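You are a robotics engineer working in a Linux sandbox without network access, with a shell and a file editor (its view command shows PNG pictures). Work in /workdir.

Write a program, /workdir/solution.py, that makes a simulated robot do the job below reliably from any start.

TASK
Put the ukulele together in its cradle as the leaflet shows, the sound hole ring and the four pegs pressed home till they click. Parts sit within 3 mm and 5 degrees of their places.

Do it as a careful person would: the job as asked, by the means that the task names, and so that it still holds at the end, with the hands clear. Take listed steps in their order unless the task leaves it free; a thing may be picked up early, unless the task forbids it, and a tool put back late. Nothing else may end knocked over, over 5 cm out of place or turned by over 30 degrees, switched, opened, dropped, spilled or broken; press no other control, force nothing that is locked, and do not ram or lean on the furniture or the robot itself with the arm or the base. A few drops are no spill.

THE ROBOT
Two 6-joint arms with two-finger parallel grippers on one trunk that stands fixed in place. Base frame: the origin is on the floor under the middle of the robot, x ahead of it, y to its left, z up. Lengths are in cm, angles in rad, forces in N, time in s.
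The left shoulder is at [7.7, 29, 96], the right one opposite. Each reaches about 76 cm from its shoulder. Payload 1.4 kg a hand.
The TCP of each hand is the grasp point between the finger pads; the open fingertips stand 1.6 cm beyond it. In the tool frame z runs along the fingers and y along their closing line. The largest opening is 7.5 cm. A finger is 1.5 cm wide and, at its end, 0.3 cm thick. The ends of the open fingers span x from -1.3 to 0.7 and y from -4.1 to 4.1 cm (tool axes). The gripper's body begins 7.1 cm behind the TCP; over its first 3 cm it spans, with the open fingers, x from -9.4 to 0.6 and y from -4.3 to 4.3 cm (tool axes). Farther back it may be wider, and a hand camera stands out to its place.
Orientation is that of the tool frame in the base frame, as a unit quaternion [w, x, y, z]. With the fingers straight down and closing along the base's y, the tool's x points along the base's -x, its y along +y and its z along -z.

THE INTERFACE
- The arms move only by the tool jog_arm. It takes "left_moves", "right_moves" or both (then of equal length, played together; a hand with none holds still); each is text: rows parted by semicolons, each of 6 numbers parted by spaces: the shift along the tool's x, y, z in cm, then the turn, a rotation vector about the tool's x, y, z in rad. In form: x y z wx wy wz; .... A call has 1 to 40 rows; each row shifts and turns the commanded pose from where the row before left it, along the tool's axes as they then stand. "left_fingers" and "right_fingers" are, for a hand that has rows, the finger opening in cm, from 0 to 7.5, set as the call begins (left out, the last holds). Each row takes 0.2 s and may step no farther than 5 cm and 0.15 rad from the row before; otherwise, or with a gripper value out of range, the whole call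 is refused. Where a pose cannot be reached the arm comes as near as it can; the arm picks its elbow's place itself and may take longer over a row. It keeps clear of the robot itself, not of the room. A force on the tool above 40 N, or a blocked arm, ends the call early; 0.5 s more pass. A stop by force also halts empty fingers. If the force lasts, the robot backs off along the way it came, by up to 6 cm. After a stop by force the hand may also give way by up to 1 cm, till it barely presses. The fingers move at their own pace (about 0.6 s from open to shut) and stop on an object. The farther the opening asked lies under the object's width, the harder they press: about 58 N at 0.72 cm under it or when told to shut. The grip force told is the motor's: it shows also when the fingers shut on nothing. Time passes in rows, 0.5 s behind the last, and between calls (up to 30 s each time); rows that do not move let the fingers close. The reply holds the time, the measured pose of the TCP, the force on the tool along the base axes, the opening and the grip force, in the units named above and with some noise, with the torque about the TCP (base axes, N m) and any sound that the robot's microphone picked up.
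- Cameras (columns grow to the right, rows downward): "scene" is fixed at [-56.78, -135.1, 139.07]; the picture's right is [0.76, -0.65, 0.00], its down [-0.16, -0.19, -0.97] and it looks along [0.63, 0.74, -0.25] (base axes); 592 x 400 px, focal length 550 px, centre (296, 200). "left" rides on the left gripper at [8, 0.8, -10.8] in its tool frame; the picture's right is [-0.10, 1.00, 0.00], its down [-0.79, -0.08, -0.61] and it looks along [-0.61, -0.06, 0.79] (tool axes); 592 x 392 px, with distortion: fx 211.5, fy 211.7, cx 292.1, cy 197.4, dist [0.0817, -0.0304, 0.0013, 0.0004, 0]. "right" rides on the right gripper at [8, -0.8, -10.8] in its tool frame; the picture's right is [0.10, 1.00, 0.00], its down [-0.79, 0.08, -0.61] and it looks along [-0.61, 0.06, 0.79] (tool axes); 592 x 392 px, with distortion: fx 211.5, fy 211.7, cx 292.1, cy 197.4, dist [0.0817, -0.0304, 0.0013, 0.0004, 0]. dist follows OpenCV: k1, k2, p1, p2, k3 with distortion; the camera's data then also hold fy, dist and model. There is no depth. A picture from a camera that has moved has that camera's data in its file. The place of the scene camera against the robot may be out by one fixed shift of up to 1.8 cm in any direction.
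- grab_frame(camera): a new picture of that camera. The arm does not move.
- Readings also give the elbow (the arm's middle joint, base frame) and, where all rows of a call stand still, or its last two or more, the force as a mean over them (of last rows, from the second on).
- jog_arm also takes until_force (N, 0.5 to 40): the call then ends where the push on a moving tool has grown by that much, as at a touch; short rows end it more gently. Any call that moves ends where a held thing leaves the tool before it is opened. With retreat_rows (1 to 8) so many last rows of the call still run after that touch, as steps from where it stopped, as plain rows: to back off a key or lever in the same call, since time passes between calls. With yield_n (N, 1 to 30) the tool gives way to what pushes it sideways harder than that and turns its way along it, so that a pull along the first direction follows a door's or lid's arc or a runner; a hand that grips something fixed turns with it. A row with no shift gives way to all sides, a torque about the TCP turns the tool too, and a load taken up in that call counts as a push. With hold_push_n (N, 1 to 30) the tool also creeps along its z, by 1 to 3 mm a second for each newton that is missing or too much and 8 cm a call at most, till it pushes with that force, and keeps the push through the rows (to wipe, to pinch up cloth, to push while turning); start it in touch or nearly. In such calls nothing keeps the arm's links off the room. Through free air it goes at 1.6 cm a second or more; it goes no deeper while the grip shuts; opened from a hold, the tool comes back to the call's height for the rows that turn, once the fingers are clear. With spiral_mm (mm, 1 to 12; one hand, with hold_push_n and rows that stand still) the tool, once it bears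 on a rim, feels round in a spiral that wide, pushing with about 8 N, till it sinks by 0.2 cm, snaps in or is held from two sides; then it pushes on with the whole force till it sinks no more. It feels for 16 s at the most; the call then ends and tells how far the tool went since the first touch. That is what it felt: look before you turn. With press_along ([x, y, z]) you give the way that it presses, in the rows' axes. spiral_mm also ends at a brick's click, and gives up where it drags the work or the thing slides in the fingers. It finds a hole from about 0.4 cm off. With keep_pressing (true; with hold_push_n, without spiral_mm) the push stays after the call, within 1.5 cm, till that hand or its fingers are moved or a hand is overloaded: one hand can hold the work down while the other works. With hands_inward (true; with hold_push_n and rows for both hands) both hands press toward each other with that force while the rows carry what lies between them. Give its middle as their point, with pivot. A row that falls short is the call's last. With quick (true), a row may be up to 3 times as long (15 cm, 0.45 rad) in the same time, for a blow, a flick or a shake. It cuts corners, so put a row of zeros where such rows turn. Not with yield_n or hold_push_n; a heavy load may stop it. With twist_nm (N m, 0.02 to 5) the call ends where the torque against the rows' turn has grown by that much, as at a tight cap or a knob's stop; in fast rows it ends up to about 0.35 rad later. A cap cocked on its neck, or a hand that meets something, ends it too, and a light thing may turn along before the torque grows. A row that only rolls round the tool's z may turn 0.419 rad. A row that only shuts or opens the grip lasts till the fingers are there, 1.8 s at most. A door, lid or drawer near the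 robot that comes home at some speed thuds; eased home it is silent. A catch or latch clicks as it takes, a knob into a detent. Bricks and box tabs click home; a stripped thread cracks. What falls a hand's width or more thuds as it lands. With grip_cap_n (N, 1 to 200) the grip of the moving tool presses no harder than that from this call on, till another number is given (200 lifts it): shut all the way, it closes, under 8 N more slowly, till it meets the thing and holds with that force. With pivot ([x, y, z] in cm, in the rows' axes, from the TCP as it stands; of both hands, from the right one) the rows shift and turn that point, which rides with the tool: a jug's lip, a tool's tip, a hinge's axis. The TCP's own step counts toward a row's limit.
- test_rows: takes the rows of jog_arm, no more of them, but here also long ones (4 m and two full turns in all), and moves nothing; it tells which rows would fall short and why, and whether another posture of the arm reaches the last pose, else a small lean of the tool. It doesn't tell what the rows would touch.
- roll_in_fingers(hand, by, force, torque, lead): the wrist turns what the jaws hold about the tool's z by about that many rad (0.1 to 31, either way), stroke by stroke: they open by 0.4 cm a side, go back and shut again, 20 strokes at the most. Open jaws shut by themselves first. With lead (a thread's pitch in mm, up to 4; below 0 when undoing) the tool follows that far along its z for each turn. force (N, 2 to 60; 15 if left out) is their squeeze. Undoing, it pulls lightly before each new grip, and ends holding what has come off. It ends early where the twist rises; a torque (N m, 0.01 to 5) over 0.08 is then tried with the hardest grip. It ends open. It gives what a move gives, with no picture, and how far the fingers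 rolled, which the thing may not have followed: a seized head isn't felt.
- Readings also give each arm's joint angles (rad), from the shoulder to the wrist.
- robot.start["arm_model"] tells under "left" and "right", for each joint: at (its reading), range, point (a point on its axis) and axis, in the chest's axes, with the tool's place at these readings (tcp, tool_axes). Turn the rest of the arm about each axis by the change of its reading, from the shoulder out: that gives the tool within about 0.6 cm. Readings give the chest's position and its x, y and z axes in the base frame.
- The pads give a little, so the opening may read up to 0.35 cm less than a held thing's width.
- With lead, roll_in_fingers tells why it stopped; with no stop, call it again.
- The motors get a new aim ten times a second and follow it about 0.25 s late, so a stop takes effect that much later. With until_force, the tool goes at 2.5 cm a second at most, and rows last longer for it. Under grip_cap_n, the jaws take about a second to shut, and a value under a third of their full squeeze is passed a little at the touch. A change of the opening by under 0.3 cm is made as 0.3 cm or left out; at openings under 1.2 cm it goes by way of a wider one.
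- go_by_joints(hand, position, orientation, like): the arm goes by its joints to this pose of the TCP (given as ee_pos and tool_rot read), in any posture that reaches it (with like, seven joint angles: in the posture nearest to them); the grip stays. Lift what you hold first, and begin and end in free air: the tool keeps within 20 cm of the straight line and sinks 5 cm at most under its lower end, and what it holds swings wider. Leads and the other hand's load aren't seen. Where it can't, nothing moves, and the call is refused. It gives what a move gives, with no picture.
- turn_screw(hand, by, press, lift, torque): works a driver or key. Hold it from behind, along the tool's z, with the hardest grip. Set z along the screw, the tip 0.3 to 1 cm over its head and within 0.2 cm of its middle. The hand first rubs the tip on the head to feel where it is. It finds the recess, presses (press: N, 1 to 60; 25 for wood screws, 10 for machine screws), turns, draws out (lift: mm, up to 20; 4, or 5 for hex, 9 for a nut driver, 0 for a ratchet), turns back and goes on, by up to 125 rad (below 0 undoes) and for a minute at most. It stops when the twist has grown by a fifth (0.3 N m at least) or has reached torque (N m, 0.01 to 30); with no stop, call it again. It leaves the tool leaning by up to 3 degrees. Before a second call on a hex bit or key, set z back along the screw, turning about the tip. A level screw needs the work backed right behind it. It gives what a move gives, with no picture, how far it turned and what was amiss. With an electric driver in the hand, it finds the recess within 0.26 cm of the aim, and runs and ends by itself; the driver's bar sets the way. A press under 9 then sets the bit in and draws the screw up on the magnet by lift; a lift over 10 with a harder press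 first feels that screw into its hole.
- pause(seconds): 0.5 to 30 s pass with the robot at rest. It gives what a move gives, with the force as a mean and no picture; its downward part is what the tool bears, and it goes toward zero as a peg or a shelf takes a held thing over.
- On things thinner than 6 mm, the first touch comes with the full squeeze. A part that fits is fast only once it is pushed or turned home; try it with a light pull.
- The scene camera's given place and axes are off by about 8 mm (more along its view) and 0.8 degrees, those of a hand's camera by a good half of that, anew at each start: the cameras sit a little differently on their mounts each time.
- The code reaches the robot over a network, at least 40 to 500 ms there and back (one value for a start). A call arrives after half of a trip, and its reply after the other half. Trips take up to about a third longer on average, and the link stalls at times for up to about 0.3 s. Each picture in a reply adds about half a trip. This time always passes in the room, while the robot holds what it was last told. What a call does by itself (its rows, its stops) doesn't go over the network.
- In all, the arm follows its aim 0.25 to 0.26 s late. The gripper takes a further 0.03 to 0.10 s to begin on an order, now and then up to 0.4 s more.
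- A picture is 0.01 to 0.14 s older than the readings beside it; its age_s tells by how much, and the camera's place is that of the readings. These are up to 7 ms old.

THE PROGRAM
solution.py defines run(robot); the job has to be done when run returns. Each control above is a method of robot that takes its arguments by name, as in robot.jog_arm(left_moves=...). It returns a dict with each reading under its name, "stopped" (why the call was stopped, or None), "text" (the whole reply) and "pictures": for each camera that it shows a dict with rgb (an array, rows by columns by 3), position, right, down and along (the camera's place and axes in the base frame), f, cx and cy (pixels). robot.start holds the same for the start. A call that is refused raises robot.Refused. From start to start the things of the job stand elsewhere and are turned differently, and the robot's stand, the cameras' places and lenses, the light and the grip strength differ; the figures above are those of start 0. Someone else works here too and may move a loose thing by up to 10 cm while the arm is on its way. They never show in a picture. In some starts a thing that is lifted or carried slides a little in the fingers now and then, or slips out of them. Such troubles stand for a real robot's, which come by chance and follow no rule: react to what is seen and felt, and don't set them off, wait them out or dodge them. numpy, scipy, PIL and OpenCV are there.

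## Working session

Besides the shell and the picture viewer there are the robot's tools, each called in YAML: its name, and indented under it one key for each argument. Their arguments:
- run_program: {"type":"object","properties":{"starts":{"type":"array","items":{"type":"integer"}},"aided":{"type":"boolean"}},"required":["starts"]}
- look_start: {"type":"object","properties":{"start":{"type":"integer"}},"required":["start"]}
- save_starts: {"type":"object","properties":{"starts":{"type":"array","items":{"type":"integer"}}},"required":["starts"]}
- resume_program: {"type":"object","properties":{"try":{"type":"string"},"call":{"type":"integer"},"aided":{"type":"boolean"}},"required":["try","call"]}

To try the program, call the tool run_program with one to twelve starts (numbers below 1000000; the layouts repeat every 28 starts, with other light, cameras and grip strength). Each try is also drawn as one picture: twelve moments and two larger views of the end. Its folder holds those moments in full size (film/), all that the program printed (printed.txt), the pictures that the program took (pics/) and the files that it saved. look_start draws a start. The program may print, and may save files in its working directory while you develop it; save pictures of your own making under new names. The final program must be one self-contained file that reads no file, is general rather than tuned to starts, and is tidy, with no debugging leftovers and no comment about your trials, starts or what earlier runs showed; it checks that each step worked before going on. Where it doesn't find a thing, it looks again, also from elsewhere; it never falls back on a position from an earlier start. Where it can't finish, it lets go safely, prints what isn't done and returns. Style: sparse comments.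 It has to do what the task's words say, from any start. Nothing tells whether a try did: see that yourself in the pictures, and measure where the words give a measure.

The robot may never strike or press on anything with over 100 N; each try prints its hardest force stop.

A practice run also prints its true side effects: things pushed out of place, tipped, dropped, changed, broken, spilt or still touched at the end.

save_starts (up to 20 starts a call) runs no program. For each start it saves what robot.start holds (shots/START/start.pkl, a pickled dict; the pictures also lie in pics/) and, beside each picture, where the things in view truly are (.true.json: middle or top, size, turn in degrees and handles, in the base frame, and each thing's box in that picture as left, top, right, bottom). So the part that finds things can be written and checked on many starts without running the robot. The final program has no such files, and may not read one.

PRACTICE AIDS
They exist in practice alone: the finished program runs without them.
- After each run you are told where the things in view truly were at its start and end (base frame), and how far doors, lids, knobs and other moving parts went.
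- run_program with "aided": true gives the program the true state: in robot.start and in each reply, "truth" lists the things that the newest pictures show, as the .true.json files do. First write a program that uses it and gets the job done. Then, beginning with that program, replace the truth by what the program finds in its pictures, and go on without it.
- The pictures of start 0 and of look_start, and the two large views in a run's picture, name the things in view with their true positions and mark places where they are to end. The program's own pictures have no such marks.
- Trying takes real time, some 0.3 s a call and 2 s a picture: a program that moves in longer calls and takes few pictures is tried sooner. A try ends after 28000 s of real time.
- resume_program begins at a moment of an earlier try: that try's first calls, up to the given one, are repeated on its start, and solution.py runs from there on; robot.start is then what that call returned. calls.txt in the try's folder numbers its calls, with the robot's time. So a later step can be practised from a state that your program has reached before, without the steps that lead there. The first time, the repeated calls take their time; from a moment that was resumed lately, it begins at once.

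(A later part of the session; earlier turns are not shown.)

```bash
cd /workdir/dev; cp -r src src_039; sed -n 120,270p src/b_shapes.py
```

```text
TOP = 5.6
TABLE_Z = -.9
SOUND_HOLE_Y = v(-3.54)
BRIDGE_PIN = (v(2.8), v(5.14))
NECK_PINS = (v(-3.31), v(-14.93))
NECK_DEPTH = v(4.15)
GROOVE = (v(-17.87), v(-18.47))
HEAD_HALF = 2.3
PEG_HOLES = v(-21.18) + v(-2.09) * np.arange(4)
PEG_HOLE_Z = v(-0.92)
BUTTON_TO_SLOT = 4.03
PEG_RESTS = -6.7 + 4.2 * np.arange(4)


def board_shape():
    s = Shape().box(-22.5, 9.5, -54, 26, TABLE_Z, 0, TABLE).done()
    s.materials[1] = FELT
    return s


def table_shape():
    return Shape().box(-29, 50, -90, 60, TABLE_Z - 3, TABLE_Z, TABLE).done()


def body_shape():
    side = rounded(np.array([
        (.5, v(11.84)), (2, v(11.74)), (3.6, v(11.41)), (5, v(10.77)), (v(6.34), 9.8), (v(7.35), 8.4), (v(7.82), 6.8),
        (v(7.98), 5.2), (v(7.63), 3.5), (v(7.05), 1.8), (v(6.25), 0), (v(5.39), -1.4), (v(5.1), -2.7), (v(5.49), -4.2),
        (v(5.79), -6), (v(6.13), -7.8), (v(5.81), -9.2), (v(5.2), -10.4), (4.1, v(-11.36)), (2.8, v(-11.9)), (2, -12)]))
    s = Shape().prism(mirrored(side), 0, TOP - NECK_DEPTH, WOOD)
    s.prism(mirrored(np.r_[side, [(v(0.79), -12), (v(1.19), v(-10.41))]]), TOP - NECK_DEPTH, TOP, WOOD)
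    s.mark(level(circle(v(2.12), 0, SOUND_HOLE_Y, 24), TOP), Z, DARK)
    return s.pin(BRIDGE_PIN[0], BRIDGE_PIN[1], TOP).pin(-BRIDGE_PIN[0], BRIDGE_PIN[1], TOP).done()


def cradle_shape():
    s, height, radius = Shape(), v(2.12), v(0.73)
    for x, y in ((v(6.21), v(-2.2)), (v(5.64), v(-11.33)), (v(6.91), v(10.54))):
        s.prism(circle(radius, x, y), 0, height, MAPLE).prism(circle(radius, -x, y), 0, height, MAPLE)
    return s.done()


def crutch_shape(x, y0, y1, outer, inner, seat, top):
    outline = mirrored([(outer, 0), (outer, top), (inner, top), (inner, seat)]) + (x, 0)
    return Shape().loft([level(outline, y)[:, [0, 2, 1]] for y in (y0, y1)], MAPLE).done()


def peg_rests_shape():
    s, fork = Shape(), mirrored([(v(0.78), 0), (v(0.8), v(1.72)), (v(0.42), v(1.73)), (.3, 1.3)])
    y0, y1, half, y2, y3, top = v(-45.2), v(-46.04), v(0.38), v(-49.93), v(-51.31), v(1.25)
    for x in PEG_RESTS:
        s.loft([level(fork + (x, 0), y)[:, [0, 2, 1]] for y in (y0, y1)], MAPLE)
        s.box(x - half, x + half, y3, y2, 0, top, MAPLE)
    return s.done()


def holder_shape(x, length):
    return Shape().box(x - length, x + length, 19.7, 21.3, 0, v(1.06), MAPLE).done()


def rails_shape():
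    return Shape().box(-19.8, -16.2, 19, 20, 0, .8, MAPLE).box(-19.8, -16.2, 4, 5, 0, .8, MAPLE).done()


def neck_shape():
    """Origin: the middle of the shoulder's top edge."""
    def section(y, half, side, depth, foot, top=0.):
        return level(mirrored([(half, top), (half, -side), (.8 * half + .2 * foot, -.4 * side - .6 * depth), (foot, -depth)]), y)[:, [0, 2, 1]]

    wide, narrow, thick, floor = v(2.2), v(1.81), v(1.82), v(-0.32)
    half = lambda y: wide + (narrow - wide) * y / GROOVE[0]
    s = Shape().loft([section(0, wide, v(0.87), NECK_DEPTH, v(0.65)), section(-1.5, half(-1.5), v(0.56), NECK_DEPTH, v(0.9)),
                      section(-3.2, half(-3.2), v(0.66), v(1.53), v(0.9)), section(-5, half(-5), v(0.48), v(1.28), v(1)),
                      section(GROOVE[0], narrow, v(0.28), v(1.57), v(0.57))], WOOD)
    s.prism(mirrored([(v(1.15), 1.5), (v(0.77), 0)]), -NECK_DEPTH, 0, WOOD)
    s.box(-narrow, narrow, GROOVE[1], GROOVE[0], -thick, floor, WOOD)
    head = mirrored([(narrow, GROOVE[1]), (HEAD_HALF, v(-19.85)), (HEAD_HALF, v(-28.94)), (v(0.74), -30)])
    half_slot, y0, y1 = v(1.19), v(-20.19), v(-28.37)
    s.prism(head, -thick, 0, WOOD, mirrored([(half_slot - .25, y0), (half_slot, y0 - .25), (half_slot, y1 + .25), (half_slot - .25, y1)]))
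    for k, y in enumerate(PEG_HOLES):
        side = 1 if k % 2 else -1
        bushing, bore = (level(circle(r, y, PEG_HOLE_Z), side * HEAD_HALF)[:, [2, 0, 1]] for r in (v(0.58), v(0.36)))
        s.mark(bushing, side * X, BRASS, bore).mark(bore, side * X, DARK)
    return s.pin(0, NECK_PINS[0], 0).pin(0, NECK_PINS[1], 0).done()


def fretboard_shape():
    """Origin: on the underside, over the neck's origin."""
    end, top = v(-17.91), v(0.52)
    s = Shape().prism(mirrored([(v(2.26), end + 21), (v(1.78), end)]), 0, top, ROSE)
    for y in NECK_PINS:
        s.mark(level(circle(v(0.22), 0, y), top), Z, DARK)
    s.bold, half = sum(map(len, s.edges)), .07
    for y in v(-17.92) + v(34.57) * (1 - 2 ** (-np.arange(1, 16) / 12)):
        s.mark(level(rectangle(-1.75, 1.75, y - half, y + half), top + .04), Z, BONE)
    return s.done()


def strip_shape(length, thickness, material):
    return Shape().box(-length / 2, length / 2, -thickness / 2, thickness / 2, 0, 1.1, material).done()


def ring_shape():
    """Origin: the middle of the flange's underside."""
    top, foot, inner = v(0.32), v(-0.78), circle(v(1.77), n=28)
    outside = [level(circle(r, n=28), z) for r, z in ((2.08, foot), (2.08, 0), (2.8, 0), (2.8, top))]
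    s = Shape().loft(outside, BONE, [level(inner, foot), level(inner, top)])
    return s.mark(level(circle(v(2.37), n=28), top), Z, BLACK, level(circle(v(2.19), n=28), top)).done()


def bridge_shape():
    """Origin: on the underside, between the pin holes."""
    top, y0, y1 = v(0.8), v(-1.1), v(1.07)
    s = Shape().prism(mirrored([(3.25, y0), (3.4, y0 + .15), (3.4, y1 - .15), (3.25, y1)]), 0, top, ROSE)
    s.box(-v(2.22), v(2.14), v(0.3), v(1.03), top, v(0.91), CREAM)
    s.mark(level(rectangle(-v(2.25), v(2.23), v(-0.69), v(-0.33)), top), Z, DARK)
    for x in (-BRIDGE_PIN[0], BRIDGE_PIN[0]):
        s.mark(level(circle(v(0.22), x, 0), top), Z, DARK)
    return s.done()


def peg_shape():
    """Origin: the tip; the peg points along x."""
    turned = ((0, v(0.2)), (v(-0.27), v(0.29)), (v(-4.35), v(0.34)), (v(-4.38), v(0.53)), (v(-4.67), v(0.52)), (-5.1, v(0.41)))
    s = Shape().loft([level(circle(r), x)[:, [2, 0, 1]] for x, r in turned], BLACK)
    button = mirrored([(v(0.43), v(-5.12)), (.95, v(-5.69)), (.95, v(-6.88)), (v(0.45), -7.3)])[:, ::-1]
    return s.prism(button, -v(0.31), v(0.32), BONE).done()


def finger_shape(side):
    """In the tool's axes, with the pad at y = 0."""
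    cuts = ((v(1.49), v(0.62), v(-0.58), v(-0.01), v(0.26)), (v(-1.13), v(0.61), v(-2.84), v(0.05), v(0.73)), (-5.5, .6, v(-6.25), v(0.38), v(2.56)))
    return Shape().loft([level(rectangle(back, front, side * pad, side * thick), z) for z, front, back, pad, thick in cuts], HAND).done()


def palm_shape():
    s = Shape().box(-9.4, .9, -6.5, 6.5, -10, -6.25, HAND)
    return s.prism(circle(3.2, -4.4), -20, -10, HAND).done()


FIXTURES = dict(
    table=table_shape(), board=board_shape(), cradle=cradle_shape(),
    neck_rest=crutch_shape(0, v(-25.96), v(-28.05), v(2.93), v(2.41), v(3.79), v(4.92)),
    neck_stand=crutch_shape(-16.5, v(-31.99), v(-34.03), v(2.98), v(2.49), v(2.37), v(3.52)),
    peg_rests=peg_rests_shape(), nut_holder=holder_shape(-3.5, v(2.31)), saddle_holder=holder_shape(4, v(2.69)),
    rails=rails_shape())
SHAPES = dict(body=body_shape(), neck=neck_shape(), fretboard=fretboard_shape(), nut=strip_shape(3.6, v(0.51), BLACK),
              ring=ring_shape(), bridge=bridge_shape(), saddle=strip_shape(4.4, v(0.3), BONE), peg=peg_shape())
FINGERS = {side: finger_shape(side) for side in (-1, 1)}
PALM = palm_shape()
```

```bash
cd /workdir/dev; cat src/a_base.py; cat rep.py; cat t26.py
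```

```text
"""Assembles the ukulele kit.

Lengths are in cm. The world frame is the work board's: its origin lies on the board under the
middle of the body, x points away from the robot, y to the body's tail, z up.
"""
import collections
import copy
import itertools

import cv2
import numpy as np
from scipy.spatial import ConvexHull, cKDTree
from scipy.spatial.transform import Rotation

DEG = np.pi / 180
X, Y, Z = np.eye(3)


def rot(vector):
    return Rotation.from_rotvec(vector).as_matrix()


def rotvec(matrix):
    return Rotation.from_matrix(matrix).as_rotvec()


def pose(place=(0, 0, 0), turn=None):
    T = np.eye(4)
    T[:3, 3] = place
    if turn is not None:
        T[:3, :3] = turn
    return T


def inv(T):
    return pose(-T[:3, :3].T @ T[:3, 3], T[:3, :3].T)


def step(d):
    return pose(d[:3], rot(d[3:]))


def gap(A, B):
    """The shift and turn, in A's axes, that lead from pose A to pose B."""
    D = inv(A) @ B
    return np.r_[D[:3, 3], rotvec(D[:3, :3])]


def apply(T, points):
    return np.asarray(points, float) @ T[:3, :3].T + T[:3, 3]


def backed(T, distance):
    return T @ pose(-distance * Z)


def moved(T, by):
    return pose(by) @ T


def turned_about(point, turn):
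    return pose(point, turn) @ pose(-point)


def norm(vectors):
    return np.linalg.norm(vectors, axis=-1)


def unit(vectors):
    return vectors / (norm(vectors)[..., None] + 1e-12)


def spread(shift, turn):
    """Covariance of a pose from deviations in cm and degrees."""
    return np.diag(np.r_[np.broadcast_to(shift, 3), np.broadcast_to(turn, 3) * DEG] ** 2)


LOG = open('log.txt', 'w') if __name__ != 'S' else None #DEV
def log(*a): #DEV
    if LOG: print(*[np.array2string(np.asarray(x), precision=2, suppress_small=True, max_line_width=200, floatmode='fixed') if isinstance(x, (float, np.ndarray, np.floating)) else x for x in a], file=LOG, flush=True) #DEV
"""offline replay of one picture of a run"""
import pickle,glob,json,os,sys,numpy as np,cv2,build,viz
from PIL import Image
S=build.module()
class R:
    def __init__(s,run):
        s.d='/workdir/runs/'+run; s.D=pickle.load(open(s.d+'/dumps.pkl','rb'))
        s.pics=sorted([f for f in glob.glob(s.d+'/pics/*.png') if not os.path.basename(f).startswith('000')],key=lambda f:int(os.path.basename(f).split('_')[0]))
    def index(s,snap): return max(i for i,d in enumerate(s.D) if d['snap']==snap)
    def load(s,snap):
        i=s.index(snap); d=s.D[i]; f=s.pics[i]; p=json.load(open(f[:-4]+'.json')); p=dict(p.get('camera',p)) if isinstance(p.get('camera'),dict) else p
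        p['rgb']=np.array(Image.open(f).convert('RGB'))
        if 'cx' not in p: print(p.keys())
        v=S.View(p,d['T'],d['mount']); v.cov=d['cov']; v.opening=d['opening']
        job=S.Job.__new__(S.Job); S.Arm.__init__=lambda a,r,n:vars(a).update(name=n,held=None,opening=d['opening'],mismatches=0); S.Job.__init__(job,None)
        job.table.T=d['table']; arm=job.arms[d['arm']=='right']
        for q,(T,cov,found,riding,flat,seat) in zip(job.parts+[job.body],d['parts']):
            q.T,q.cov,q.found,q.riding,q.flat=T,cov,found,riding,flat
            if seat is not None:
                q.seat=job.seats[seat]; q.seat.part=q
                if seat: q.seat.carrier.riders.append(q)
            if riding and norm3(q)<15 and (arm.held is None): arm.held=q
        job.picture=lambda a:v; arm.learn=lambda *a:None; S.Arm.T=property(lambda a:v.T)
        S.snap=lambda *a:None
        return job,arm,v,d
def norm3(q): return np.linalg.norm(q.T[:3,3])
from rep import *
import re
globals().update({k:v for k,v in vars(S).items() if k[:2]!='__' and k!='R'})
for run in ('039_start5','039_start3','039_start18','039_start11'):
    r=R(run); L=open(r.d+'/log.txt').read().split('\n')
    for i,l in enumerate(L):
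        if l.startswith('CONFIRM nut'):
            sn=int(L[i+1].split()[1])-1; tilt=re.search(r' t(\d+)',l).group(1)
            job,arm,v,d=r.load(sn); p=job.named('nut'); seat=job.seats[2]; p.mute=True; p.found=True
            if p not in job.neck.riders: job.neck.riders.append(p)
            try: job.look(arm,job.neck)
            except Trouble: continue
            p.mute=False; job.neck.riders.remove(p); things=job.fixtures+job.standing()+hand_things(v.opening); out=[]
            for H in (np.eye(4),pose((0,.02,.24))@turned_about(.55*Z,rot(-23*DEG*X))):
                p.T=seat.T@H; p.cov=p.doubt((.25,.05,.05),(1.5,.5,1.),False)
                sh,c=v.fit(things,[p],(4,2,2),[p],1.5)[p]; th,_=presence(v,things,p)
                out.append((sh,th,c))
            print(run,sn,'t',tilt,'rng %.0f'%v.range_of(p),np.round(unit(p.place-(v.T@v.mount)[:3,3]),2),' '.join('%.2f %.2f %3d |'%o for o in out),'%.2f %.2f'%(out[1][0]-out[0][0],out[1][1]-out[0][1]),flush=True)
```

```bash
cd /workdir/runs/039_start3; grep -n "ROUTE\|CHECKPOINT\|TROUBLE" log.txt | cut -c1-120 | head -60; awk '/^ROUTE nut/{f=1} f{print} /^RELEASED nut/{exit}' log.txt | sed 's/  */ /g; s/\[ /[/g; s/, /,/g' | grep -v "snap\|travel" | cut -c1-210 | tail -50
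```

```text
36:CHECKPOINT 1 done 0 call 13 pics 5 t 87
87:CHECKPOINT 2 done 0 call 75 pics 9 t 185
95:CHECKPOINT 3 done 0 call 78 pics 10 t 198
96:ROUTE neck 0.86 left lean/tilt [-45.00   0.00] [ 0.00 -1.35  0.28] [-16.43 -32.15   2.28] True
227:CHECKPOINT 4 done 1 call 241 pics 29 t 406
228:ROUTE fretboard 1.03 right lean/tilt [-22.50   0.00] [ 0.00 -7.80  1.76] [-17.99  11.88   1.05] True
295:CHECKPOINT 5 done 2 call 303 pics 36 t 482
296:ROUTE nut 2.61 left lean/tilt [0.00 0.00] [-0.04  0.00  2.33] [-3.47 20.51  1.28] [-15.00  -4.00   0.00]
327:ROUTE nut 0.00 right lean/tilt [0.00 0.00] [-0.04  0.00  2.33] [-14.92  -3.89   0.55] True
454:CHECKPOINT 6 done 3 call 470 pics 50 t 709
455:ROUTE ring 0.07 left lean/tilt [-15.00   0.00] [ 0.33 -0.19  1.32] [-1.52 28.11 -0.24] True
532:CHECKPOINT 7 done 4 call 560 pics 58 t 813
533:ROUTE bridge 2.02 left lean/tilt [-45.00   0.00] [-0.66  0.00  1.66] [-10.04 -32.52   0.48] True
591:CHECKPOINT 8 done 5 call 620 pics 65 t 887
592:ROUTE saddle 13.78 left lean/tilt [ 0.00 90.00] [0.66 1.35 0.55] [16.92 20.28 -0.79] [-10.72  19.52   0.15]
628:ROUTE saddle 4.78 left lean/tilt [37.50  0.00] [0.00 1.26 1.71] [-10.40  20.08   0.15] [-11.00  20.00   0.00]
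664:ROUTE saddle 0.07 left lean/tilt [-15.00   0.00] [-0.25  0.00  2.28] [-10.74  19.87   0.55] True
717:CHECKPOINT 9 done 6 call 755 pics 82 t 1060
718:ROUTE peg 0.19 right lean/tilt [0.00 0.00] [-6.43  0.00  1.20] [ -6.46 -48.79   1.52] True
840:CHECKPOINT 10 done 7 call 871 pics 93 t 1218
841:ROUTE peg 0.00 right lean/tilt [0.00 0.00] [-6.43  0.00  1.20] [ -2.48 -47.94   1.67] True
965:CHECKPOINT 11 done 8 call 991 pics 104 t 1393
966:ROUTE peg 0.07 right lean/tilt [-15.00   0.00] [-5.99  0.00  1.30] [  1.65 -47.93   1.68] True
1110:CHECKPOINT 12 done 9 call 1130 pics 115 t 1615
1111:ROUTE peg 0.02 right lean/tilt [-7.50  0.00] [-6.09  0.00  1.27] [  5.68 -47.94   1.68] True
1182:ROUTE peg 0.97 right lean/tilt [-45.00   0.00] [-5.64  0.00  1.18] [  3.47 -39.49   4.85] True
1247:TROUBLE fill the peg is not where it was
1253:ROUTE peg 1.52 right lean/tilt [-7.50  0.00] [-6.09  0.00  1.27] [  4.85 -39.38   1.89] True
1257:TROUBLE fill the peg lies otherwise than planned
1258:ROUTE peg 1.92 right lean/tilt [-7.50  0.00] [-6.09  0.00  1.27] [  4.41 -39.59   3.49] True
1264:TROUBLE fill a pose is out of reach of the right arm
1265:ROUTE peg 2.32 right lean/tilt [-45.00   0.00] [-5.64  0.00  1.18] [  4.21 -39.55   3.98] True
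1356:CHECKPOINT 13 done 10 call 1388 pics 141 t 1948
1361:CHECKPOINT 14 done 10 call 1390 pics 142 t 1952
1405:CHECKPOINT 15 done 9 call 1409 pics 150 t 1994
1427:CHECKPOINT 16 done 10 call 1430 pics 153 t 2024
1432:CHECKPOINT 17 done 10 call 1432 pics 154 t 2029
1474:CHECKPOINT 18 done 10 call 1449 pics 162 t 2060
1507:TROUBLE finish the right arm was stopped: stopped in row 2 (right hand): the arm was blocked; the commanded pose is
1521:TROUBLE finish there is no free way for the right hand
1534:TROUBLE finish there is no free way for the right hand
1548:TROUBLE finish there is no free way for the right hand
1550:CHECKPOINT 19 done 10 call 1560 pics 167 t 2217
 held [0.01 0.00 -0.01 0.04 -0.01 -0.03] [0.11 -30.43 7.14] [0.28 0.28] T[48.4,-23.5,82.1] y-95.0 t1 T[48.8,-19.1,78.7] y-95.0 t0
 adv 0.71 0 [-0.01 -0.02 -0.00] [0.12 -30.43 6.59] [-0.13 -0.32 0.03] T[48.4,-23.5,82.1] y-95.0 t1 T[48.8,-19.1,78.7] y-95.0 t0
 adv 0.66 0.20 [-0.13 -0.09 -0.00] [0.01 -30.50 6.53] [0.03 0.00 -0.19] T[48.3,-23.5,82.2] y-95.0 t1 T[48.8,-19.1,78.7] y-95.0 t0
 adv 0.39 0.40 [0.08 -0.03 -0.00] [0.21 -30.44 6.27] [0.03 -0.19 0.20] T[48.5,-23.5,81.9] y-95.0 t1 T[48.8,-19.1,78.7] y-95.0 t0
 adv 0.32 0.20 [0.07 -0.01 -0.00] [0.20 -30.42 6.20] [-0.06 -0.10 0.03] T[48.5,-23.5,81.8] y-95.0 t1 T[48.8,-19.1,78.7] y-95.0 t0
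 adv 0.21 0.40 [0.02 -0.00 -0.00] [0.15 -30.42 6.08] [-0.08 -0.02 0.04] T[48.4,-23.5,81.7] y-95.0 t1 T[48.8,-19.1,78.7] y-95.0 t0
 adv -0.21 0.20 [-0.11 -0.01 0.00] [0.02 -30.42 5.67] [0.14 0.43 -0.06] T[48.3,-23.5,81.3] y-95.0 t1 T[48.8,-19.1,78.7] y-95.0 t0
 adv 0.66 0 [-0.11 -0.01 0.00] [0.02 -30.42 5.67] [0.14 0.43 -0.06] T[48.3,-23.5,81.3] y-95.0 t1 T[48.8,-19.1,78.7] y-95.0 t0
 adv 0.40 0.20 [-0.02 0.01 0.00] [0.11 -30.40 5.41] [0.09 0.10 -0.06] T[48.4,-23.5,81.0] y-95.0 t1 T[48.8,-19.1,78.6] y-95.0 t1
 adv 0.34 0.20 [0.01 0.02 0.00] [0.14 -30.39 5.34] [0.06 0.03 -0.06] T[48.4,-23.5,81.0] y-95.0 t1 T[48.8,-19.2,78.6] y-95.0 t1
 adv 0.18 0.40 [-0.03 0.04 0.00] [0.10 -30.37 5.18] [-0.05 0.04 -0.18] T[48.4,-23.5,80.8] y-95.0 t1 T[48.8,-19.2,78.5] y-95.0 t1
 adv 0.13 0.18 [-0.01 0.03 0.00] [0.12 -30.38 5.14] [-0.18 0.03 0.02] T[48.4,-23.5,80.8] y-95.0 t1 T[48.8,-19.2,78.5] y-95.0 t1
 adv 0.14 0.33 [-0.02 -0.03 -0.00] [0.11 -30.44 5.14] [0.03 0.02 0.20] T[48.4,-23.5,80.8] y-95.0 t1 T[48.8,-19.2,78.5] y-95.0 t1
 adv 0.13 0.48 [-0.02 -0.04 -0.00] [0.11 -30.45 5.13] [0.05 0.03 0.14] T[48.4,-23.5,80.8] y-95.0 t1 T[48.8,-19.2,78.5] y-95.0 t1
 adv 0.08 0.63 [0.01 -0.01 -0.00] [0.14 -30.42 5.09] [-0.09 -0.02 -0.20] T[48.4,-23.5,80.8] y-95.0 t1 T[48.8,-19.2,78.4] y-95.0 t1
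 adv 1.31 0 [0.01 0.00 0.00] [0.14 -30.42 5.09] [-0.09 -0.02 -0.20] T[48.4,-23.5,80.8] y-95.0 t1 T[48.8,-19.2,78.4] y-95.0 t1
 adv 1.28 0.15 [0.00 0.00 0.00] [0.13 -30.39 5.08] [0.22 -0.12 -0.15] T[48.4,-23.5,80.7] y-95.0 t1 T[48.8,-19.2,78.4] y-95.0 t1
 adv 1.20 0.30 [-0.04 -0.00 0.00] [0.09 -30.31 5.08] [0.10 -0.04 -0.20] T[48.4,-23.5,80.8] y-95.0 t1 T[48.8,-19.2,78.4] y-95.0 t1
 adv 1.15 0.45 [-0.04 -0.00 0.00] [0.09 -30.26 5.09] [0.10 -0.02 0.30] T[48.4,-23.5,80.8] y-95.0 t1 T[48.8,-19.2,78.4] y-95.0 t1
 adv 1.03 0.15 [-0.04 -0.00 0.00] [0.09 -30.14 5.15] [0.11 -0.06 0.12] T[48.4,-23.3,80.8] y-95.0 t1 T[48.8,-19.2,78.5] y-95.0 t1
 adv 0.90 0.30 [-0.05 -0.00 0.00] [0.08 -30.01 5.16] [0.10 -0.09 -0.05] T[48.4,-23.2,80.9] y-95.0 t1 T[48.8,-19.2,78.5] y-95.0 t1
 adv 0.72 0.15 [-0.03 -0.00 0.00] [0.10 -29.83 5.09] [0.13 0.03 -0.22] T[48.4,-23.0,80.8] y-95.0 t1 T[48.7,-19.2,78.6] y-95.0 t0
 adv 0.70 0.15 [-0.05 -0.00 0.00] [0.08 -29.81 5.14] [0.09 0.13 -0.22] T[48.4,-23.0,80.8] y-95.0 t1 T[48.7,-19.2,78.6] y-95.0 t0
 adv 0.69 0.30 [-0.06 -0.00 0.00] [0.06 -29.80 5.17] [0.26 0.18 0.13] T[48.4,-23.0,80.9] y-95.0 t1 T[48.7,-19.2,78.6] y-95.0 t0
 adv 0.66 0.45 [-0.08 -0.00 0.00] [0.05 -29.77 5.19] [0.17 0.21 0.13] T[48.4,-23.0,80.9] y-95.0 t1 T[48.7,-19.2,78.7] y-95.0 t0
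 adv 0.65 0.60 [-0.05 -0.00 0.00] [0.07 -29.76 5.20] [0.26 0.16 0.08] T[48.4,-23.0,80.9] y-95.0 t1 T[48.7,-19.2,78.7] y-95.0 t0
 adv 0.64 0.75 [-0.06 -0.00 0.00] [0.06 -29.75 5.20] [0.26 0.18 0.19] T[48.4,-23.0,80.9] y-95.0 t1 T[48.7,-19.1,78.7] y-95.0 t0
 adv 0.63 0.90 [-0.06 -0.00 0.00] [0.07 -29.74 5.21] [0.31 0.25 0.03] T[48.4,-23.0,80.9] y-95.0 t1 T[48.7,-19.1,78.7] y-95.0 t0
 adv 0.60 1.05 [0.08 0.00 0.00] [0.21 -29.71 5.15] [0.44 -0.10 0.08] T[48.5,-23.0,80.8] y-95.0 t1 T[48.8,-19.2,78.6] y-95.0 t0
 adv 0.62 1.20 [0.07 0.00 0.00] [0.19 -29.73 5.03] [0.44 -0.14 -0.04] T[48.5,-23.0,80.7] y-95.0 t1 T[48.8,-19.2,78.5] y-95.0 t1
against True -0.22 -0.28 [0.06 0.13 0.00] T[48.5,-23.0,80.7] y-95.0 t1 T[48.8,-19.2,78.5] y-95.0 t1
 adv 0.12 0 [0.00 -0.00 -0.00] [0.19 -29.73 5.03] [0.44 -0.14 -0.04] T[48.5,-23.0,80.7] y-95.0 t1 T[48.8,-19.2,78.5] y-95.0 t1
 adv 0.02 0.15 [0.01 0.04 0.00] [0.20 -29.69 4.93] [0.30 -0.21 -0.09] T[48.5,-23.0,80.6] y-95.0 t1 T[48.8,-19.2,78.4] y-95.0 t1
 twist 0.00 -0.33 [0.08 0.14 0.00] T[48.5,-23.0,80.7] y-94.0 t1 T[48.8,-19.1,78.5] y-95.0 t1
 twist 1.50 -0.28 [0.10 0.11 0.00] T[48.5,-23.0,80.7] y-93.0 t1 T[48.8,-19.1,78.5] y-95.0 t0
 twist 3.00 -0.27 [0.12 0.15 0.00] T[48.5,-23.0,80.7] y-94.0 t1 T[48.8,-19.1,78.5] y-95.0 t0
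 twist 1.50 -0.37 [0.08 0.26 0.00] T[48.6,-23.0,80.6] y-95.0 t1 T[48.8,-19.1,78.4] y-95.0 t1
 twist 0.00 -0.36 [0.09 0.28 0.00] T[48.5,-23.0,80.6] y-96.0 t1 T[48.8,-19.1,78.4] y-95.0 t1
 twist -1.50 -0.33 [0.07 0.29 0.00] T[48.5,-23.0,80.6] y-96.0 t1 T[48.8,-19.1,78.4] y-95.0 t1
 twist -3.00 -0.29 [0.04 0.30 0.00] T[48.5,-23.0,80.6] y-96.0 t1 T[48.8,-19.1,78.5] y-95.0 t1
 twist -1.50 -0.25 [0.04 0.25 0.00] T[48.5,-23.0,80.7] y-95.0 t1 T[48.8,-19.1,78.5] y-95.0 t0
insert nut 1 True -0.25 [0.04 0.25 0.00] T[48.5,-23.0,80.7] y-95.0 t1 T[48.8,-19.1,78.5] y-95.0 t0
look right 0.83 0 [-0.08 -0.10 0.13 -0.32 -0.12 -0.01] body 0.89 18 neck 0.86 229 bridge 0.91 183
 adv 1.55 0 [-0.09 0.03 0.00] [-0.02 -29.57 7.04] [-0.18 0.05 -0.33] T[48.8,-19.1,78.7] y-95.0 t0
 adv 1.17 0.45 [0.01 0.04 0.00] [0.08 -29.56 6.66] [-0.09 0.13 0.12] T[48.8,-19.1,78.7] y-95.0 t0
 adv 0.82 0.45 [0.12 0.09 -0.00] [0.18 -29.51 6.31] [0.15 -0.10 -0.02] T[48.8,-19.1,78.7] y-95.0 t0
 adv 0.34 0.45 [0.02 0.03 -0.00] [0.08 -29.57 5.83] [0.12 -0.08 0.02] T[48.8,-19.1,78.7] y-95.0 t0
 adv -0.03 0.34 [-0.01 0.01 0.00] [0.05 -29.59 5.46] [0.13 -0.08 -0.22] T[48.8,-19.1,78.7] y-95.0 t0
gripped nut 3.60 3.58 [-0.09 -0.10 0.02 0.15 -0.24 -0.10]
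RELEASED nut False T[48.5,-23.0,80.8] y-95.0 t0 T[48.8,-19.1,78.7] y-95.0 t0
```

```bash
cd /workdir/runs/039_start5; awk '/^CHECKPOINT 11/{f=1} f{print} /^PEG/{if(f)exit}' log.txt | sed 's/  */ /g; s/\[ /[/g; s/, /,/g' | grep -v "snap\|travel\|^look" | cut -c1-190 | awk 'NR>12' | head -120
```

```text
 adv 3.70 0 [0.00 -0.02 -0.01] [4.33 -35.11 4.52] [-0.15 -0.42 -0.20] T[48.5,-11.3,79.6] y-94.0 t90 T[50.6,-4.6,78.7] y-94.0 t0
 adv 3.37 0.25 [-0.00 0.04 0.01] [4.01 -35.06 4.54] [-0.03 0.27 0.36] T[48.5,-11.3,79.6] y-94.0 t90 T[50.6,-4.6,78.7] y-94.0 t0
 adv 3.13 0.25 [-0.00 -0.12 -0.14] [3.77 -35.22 4.41] [0.26 0.30 -0.02] T[48.5,-11.3,79.6] y-94.0 t90 T[50.6,-4.6,78.7] y-94.0 t0
 adv 2.90 0.25 [-0.00 0.07 0.04] [3.54 -35.04 4.58] [0.07 0.02 -0.06] T[48.5,-11.3,79.6] y-94.0 t90 T[50.6,-4.6,78.7] y-94.0 t0
 adv 2.62 0.25 [-0.00 0.01 -0.05] [3.26 -35.10 4.50] [-0.22 -0.26 -0.01] T[48.5,-11.3,79.6] y-94.0 t90 T[50.6,-4.6,78.7] y-94.0 t0
 adv 2.37 0.25 [0.00 -0.02 0.02] [3.01 -35.14 4.58] [0.06 -0.19 0.29] T[48.5,-11.3,79.6] y-94.0 t90 T[50.6,-4.6,78.7] y-94.0 t0
 adv 2.32 0.25 [-0.00 0.04 0.03] [2.96 -35.08 4.60] [-0.07 -0.12 0.03] T[48.5,-11.3,79.6] y-94.0 t90 T[50.6,-4.6,78.7] y-94.0 t0
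 adv 2.12 0.50 [0.00 -0.03 0.06] [2.76 -35.15 4.63] [-0.11 -0.28 0.02] T[48.4,-11.3,79.6] y-94.0 t90 T[50.6,-4.6,78.7] y-94.0 t0
 adv 1.78 0.25 [0.00 0.03 0.06] [2.43 -35.10 4.64] [-0.12 -0.10 0.01] T[48.4,-11.3,79.6] y-94.0 t90 T[50.6,-4.6,78.7] y-94.0 t0
 adv 1.68 0.25 [0.00 0.02 0.04] [2.32 -35.12 4.62] [-0.07 -0.19 -0.05] T[48.4,-11.3,79.6] y-94.0 t90 T[50.6,-4.6,78.7] y-94.0 t0
 adv 1.47 0.50 [-0.00 0.03 0.03] [2.11 -35.11 4.61] [-0.16 -0.40 0.14] T[48.4,-11.3,79.6] y-94.0 t90 T[50.5,-4.6,78.7] y-94.0 t0
 adv 0.84 0.25 [0.00 -0.04 0.06] [1.49 -35.19 4.65] [0.26 0.64 -0.18] T[48.3,-11.3,79.6] y-94.0 t90 T[50.5,-4.6,78.7] y-94.0 t0
 adv 0.77 0.25 [0.00 0.01 0.05] [1.41 -35.14 4.64] [0.12 0.13 -0.22] T[48.3,-11.3,79.6] y-94.0 t90 T[50.5,-4.6,78.7] y-94.0 t0
 adv 0.55 0.50 [-0.00 0.03 0.03] [1.19 -35.14 4.63] [-0.04 -0.21 -0.15] T[48.3,-11.3,79.6] y-94.0 t90 T[50.5,-4.6,78.7] y-94.0 t0
 adv 0.50 0.25 [-0.00 0.05 0.05] [1.14 -35.11 4.65] [-0.11 -0.41 0.17] T[48.2,-11.3,79.6] y-95.0 t90 T[50.4,-4.6,78.7] y-95.0 t0
 adv 0.38 0.50 [-0.00 0.05 0.01] [1.02 -35.11 4.62] [-0.15 -0.50 0.40] T[48.1,-11.3,79.5] y-95.0 t90 T[50.4,-4.6,78.6] y-95.0 t0
 adv 0.15 0.25 [0.00 -0.01 0.02] [0.79 -35.18 4.63] [-0.00 -0.11 -0.06] T[47.9,-11.2,79.6] y-95.0 t90 T[50.2,-4.6,78.7] y-95.0 t0
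 adv 0.02 0.15 [0.00 -0.02 0.02] [0.66 -35.19 4.63] [0.01 0.02 -0.12] T[47.8,-11.2,79.5] y-96.0 t90 T[50.1,-4.6,78.7] y-96.0 t0
 held [-0.01 0.01 0.01 -0.02 -0.07 0.11] [4.19 -35.08 4.69] [1.59 -0.51] T[47.7,-11.2,79.6] y-96.0 t90 T[50.1,-4.6,78.7] y-96.0 t0
insert peg 0 0 2.95 [0.00 0.01 0.03] [-2.95 -0.14 -0.03 2.46] T[47.7,-11.2,79.6] y-96.0 t90 T[50.1,-4.6,78.7] y-96.0 t0
 adv 0.85 0 [0.00 -0.00 0.15] [0.54 -35.18 4.79] [-1.45 0.98 -1.73] T[47.7,-11.2,79.6] y-96.0 t90 T[50.1,-4.6,78.7] y-96.0 t0
 adv 0.83 0.25 [0.00 -0.01 0.05] [0.52 -35.19 4.68] [-0.49 -0.31 -0.31] T[47.7,-11.2,79.5] y-96.0 t90 T[50.0,-4.6,78.6] y-96.0 t0
 adv 0.72 0.50 [0.00 -0.02 0.07] [0.41 -35.20 4.71] [-0.22 -0.11 0.16] T[47.7,-11.2,79.5] y-96.0 t90 T[50.0,-4.6,78.7] y-96.0 t0
 adv 0.66 0.25 [0.00 0.01 0.08] [0.35 -35.16 4.72] [0.17 -0.68 -0.01] T[47.6,-11.2,79.5] y-96.0 t90 T[50.0,-4.6,78.7] y-96.0 t0
 adv 0.51 0.50 [0.00 0.08 0.08] [0.20 -35.10 4.72] [-0.19 -0.40 -0.03] T[47.6,-11.2,79.5] y-96.0 t90 T[49.9,-4.6,78.7] y-96.0 t0
 adv 0.44 0.25 [0.00 0.07 0.07] [0.13 -35.11 4.71] [-0.01 -0.37 0.36] T[47.5,-11.2,79.5] y-96.0 t90 T[49.9,-4.6,78.7] y-96.0 t0
 adv 0.34 0.50 [0.00 0.03 0.04] [0.03 -35.15 4.69] [-0.10 -0.16 0.05] T[47.4,-11.2,79.5] y-96.0 t90 T[49.8,-4.6,78.7] y-96.0 t0
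 adv 0.26 0.25 [0.00 0.01 0.05] [-0.05 -35.17 4.70] [-0.07 -0.45 0.01] T[47.4,-11.2,79.5] y-96.0 t90 T[49.7,-4.6,78.7] y-96.0 t0
 adv -0.01 0.50 [0.00 0.03 0.06] [-0.32 -35.14 4.71] [-0.11 -0.10 0.12] T[47.2,-11.2,79.6] y-97.0 t90 T[49.6,-4.6,78.7] y-97.0 t0
wobble 0 -0.15 2.09 [-0.00 0.03 -0.05] T[47.2,-11.2,79.6] y-97.0 t90 T[49.6,-4.6,78.7] y-97.0 t0
 press r 0.75 2.16 [0.00 -0.03 0.05] [0.42 -1.29 -0.59] T[47.2,-11.2,79.6] y-97.0 t90 T[49.6,-4.6,78.7] y-97.0 t0
 press r 1.29 2.08 [-0.00 -0.01 -0.01] [0.44 -1.09 -0.39] T[47.2,-11.2,79.6] y-97.0 t90 T[49.6,-4.6,78.7] y-97.0 t0
 press r 1.92 2.06 [0.00 0.04 0.01] [0.58 -1.06 -0.46] T[47.2,-11.2,79.6] y-97.0 t90 T[49.6,-4.6,78.7] y-97.0 t0
 press r 2.40 1.93 [0.00 0.03 0.00] [0.53 -0.78 -0.40] T[47.1,-11.2,79.6] y-97.0 t90 T[49.6,-4.6,78.7] y-97.0 t0
 press r 3.04 1.92 [0.00 0.06 0.06] [0.52 -0.89 -0.42] T[47.1,-11.2,79.6] y-97.0 t90 T[49.6,-4.6,78.7] y-97.0 t0
RELEASED peg False T[47.2,-11.2,79.6] y-96.0 t90 T[49.6,-4.6,78.7] y-96.0 t0
ROUTE peg 1.52 right lean/tilt [-22.50 0.00] [-5.89 0.00 1.32] [3.56 -35.31 4.72] True
 adv 1.64 0 [-0.02 -0.01 -0.01] [5.91 -35.37 6.10] [-0.12 0.43 -0.13] T[49.6,-4.6,78.7] y-96.0 t0
 adv 1.24 0.45 [0.23 -0.01 0.07] [6.28 -35.37 5.80] [0.05 -0.39 0.07] T[49.6,-4.6,78.7] y-96.0 t0
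 adv 0.77 0.45 [-0.01 -0.02 -0.00] [6.18 -35.39 5.27] [0.14 0.02 0.01] T[49.6,-4.6,78.7] y-96.0 t0
 adv 0.22 0.45 [-0.20 0.02 -0.06] [6.15 -35.35 4.69] [-0.11 0.41 0.08] T[49.6,-4.6,78.7] y-96.0 t0
 adv -0.04 0.22 [0.05 0.02 0.02] [6.47 -35.35 4.51] [-0.04 -0.17 0.06] T[49.6,-4.6,78.7] y-96.0 t0
gripped peg 1.90 1.76 [-0.15 0.02 -0.11 -0.12 -0.16 -0.07]
 adv 0.83 0 [-0.00 0.00 0.15] [0.07 -35.05 4.97] [-0.51 5.81 0.22] T[47.5,-11.2,79.7] y-96.0 t90 T[49.8,-4.6,78.7] y-96.0 t0
 adv 0.64 0.25 [-0.00 -0.07 -0.05] [-0.12 -35.11 4.77] [0.08 1.27 0.27] T[47.3,-11.2,79.6] y-96.0 t90 T[49.7,-4.6,78.7] y-96.0 t0
 adv 0.40 0.25 [-0.00 -0.06 -0.10] [-0.35 -35.09 4.71] [-0.01 0.41 0.15] T[47.2,-11.2,79.6] y-96.0 t90 T[49.6,-4.6,78.7] y-96.0 t0
 adv 0.39 0.25 [-0.00 -0.03 -0.09] [-0.37 -35.07 4.73] [-0.06 -0.45 -0.02] T[53.0,-14.0,79.7] y83.0 t88 T[49.6,-4.6,78.7] y-96.0 t0
 adv 0.35 0.50 [-0.00 -0.02 -0.05] [-0.41 -35.05 4.76] [-0.15 -0.92 0.12] T[53.0,-14.0,79.7] y83.0 t87 T[49.6,-4.6,78.7] y-97.0 t0
 adv 0.14 0.75 [-0.00 -0.04 0.18] [-0.62 -35.07 4.99] [-0.01 -0.31 -0.05] T[52.8,-14.0,80.0] y83.0 t88 T[49.4,-4.6,78.9] y-97.0 t1
 adv 0.11 0.15 [-0.00 -0.00 0.14] [-0.64 -35.03 4.96] [0.00 -0.26 0.03] T[52.8,-14.0,80.0] y83.0 t88 T[49.4,-4.6,78.9] y-97.0 t1
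 adv 0.12 0.30 [-0.00 -0.00 0.13] [-0.63 -35.03 4.94] [0.07 -0.31 0.00] T[52.8,-13.9,80.0] y83.0 t88 T[49.4,-4.6,78.9] y-97.0 t1
 adv 0.13 0.45 [0.00 0.05 0.08] [-0.62 -34.98 4.90] [-0.11 -0.41 0.02] T[52.9,-13.9,79.9] y83.0 t88 T[49.5,-4.6,78.8] y-97.0 t1
 adv 0.14 0.60 [0.00 0.06 0.04] [-0.61 -34.96 4.85] [-0.16 -0.52 0.03] T[52.9,-13.9,79.9] y83.0 t88 T[49.5,-4.5,78.8] y-97.0 t1
 adv 0.11 0.75 [0.00 0.08 0.02] [-0.64 -34.95 4.83] [-0.23 -0.44 0.02] T[52.9,-13.9,79.9] y83.0 t88 T[49.5,-4.5,78.8] y-97.0 t1
wobble 0 -0.15 2.21 [0.01 0.19 0.12] T[52.9,-13.9,79.9] y83.0 t88 T[49.5,-4.5,78.8] y-97.0 t1
 press r 0.80 2.34 [-0.00 -0.08 0.02] [0.29 -1.56 0.03] T[52.9,-13.9,79.9] y83.0 t87 T[49.5,-4.5,78.8] y-96.0 t1
 press r 1.33 2.26 [-0.00 -0.04 -0.00] [0.46 -1.33 0.13] T[52.9,-13.9,80.0] y83.0 t87 T[49.5,-4.5,78.8] y-97.0 t1
 press r 1.93 2.23 [-0.00 -0.05 -0.04] [0.56 -1.52 0.13] T[52.9,-13.9,79.9] y83.0 t87 T[49.5,-4.5,78.8] y-97.0 t1
 press r 2.54 2.21 [-0.00 -0.02 -0.01] [0.57 -1.49 0.05] T[52.9,-13.9,80.0] y83.0 t87 T[49.5,-4.5,78.8] y-97.0 t1
RELEASED peg False T[47.2,-11.2,79.6] y-96.0 t90 T[49.6,-4.6,78.7] y-96.0 t0
SQUEEZE 0.74 right (1,np.float64(-30.0),0) 6.53
 adv 0.66 0 [-0.28 -0.19 -0.09] [3.76 -36.21 5.55] [-0.29 0.41 0.58] T[49.6,-4.6,78.7] y-96.0 t0
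 adv 0.76 0.25 [0.27 0.32 0.17] [4.32 -35.74 5.90] [0.53 -0.39 -0.34] T[49.6,-4.6,78.7] y-96.0 t0
 adv 0.45 0.50 [0.06 0.13 0.07] [4.09 -35.78 5.54] [0.16 -0.01 -0.33] T[49.6,-4.6,78.7] y-96.0 t0
 adv 0.24 0.25 [-0.09 0.01 0.01] [3.93 -35.80 5.29] [-0.06 0.11 0.00] T[49.6,-4.6,78.7] y-96.0 t0
 adv 0.03 0.24 [-0.01 0.07 0.04] [4.00 -35.63 5.14] [-0.04 -0.18 -0.09] T[49.6,-4.6,78.7] y-96.0 t0
 adv 0.33 0 [-0.01 0.07 0.04] [4.00 -35.63 5.14] [-0.04 -0.18 -0.09] T[49.6,-4.6,78.7] y-96.0 t0
 adv 0.25 0.15 [-0.02 -0.04 -0.02] [3.99 -35.70 5.00] [-0.02 0.24 -0.10] T[49.6,-4.6,78.7] y-96.0 t0
 adv 0.04 0.30 [0.01 -0.04 -0.02] [4.00 -35.59 4.82] [-0.12 0.10 -0.03] T[49.6,-4.6,78.7] y-96.0 t0
 adv -0.11 0.15 [0.08 0.02 0.01] [4.06 -35.46 4.73] [0.11 -0.01 -0.08] T[49.6,-4.6,78.7] y-96.0 t0
 adv -0.31 0.15 [0.04 -0.06 -0.04] [4.01 -35.43 4.51] [0.05 -0.13 -0.01] T[49.6,-4.6,78.7] y-96.0 t0
 squeeze 7.18 1 [-0.28 -0.12 0.13 0.25 -0.49 -0.90] T[47.4,-11.2,79.6] y-96.0 t89 T[49.7,-4.6,78.6] y-96.0 t1
 squeeze 7.18 2 [-0.15 0.09 0.01 0.29 -0.12 -0.55] T[47.2,-11.2,79.7] y-96.0 t90 T[49.6,-4.6,78.7] y-96.0 t0
 squeeze 7.18 3 [-0.25 -0.03 -0.12 0.52 -0.17 -0.98] T[47.4,-11.2,79.8] y-96.0 t90 T[49.7,-4.5,78.8] y-96.0 t1
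 squeeze 7.18 4 [-0.26 0.00 -0.17 0.40 -0.11 -1.01] T[47.0,-15.4,79.9] y-96.0 t90 T[49.7,-4.5,78.8] y-96.0 t1
PEG False T[47.0,-15.4,79.9] y-96.0 t90 T[49.7,-4.5,78.8] y-96.0 t1
```

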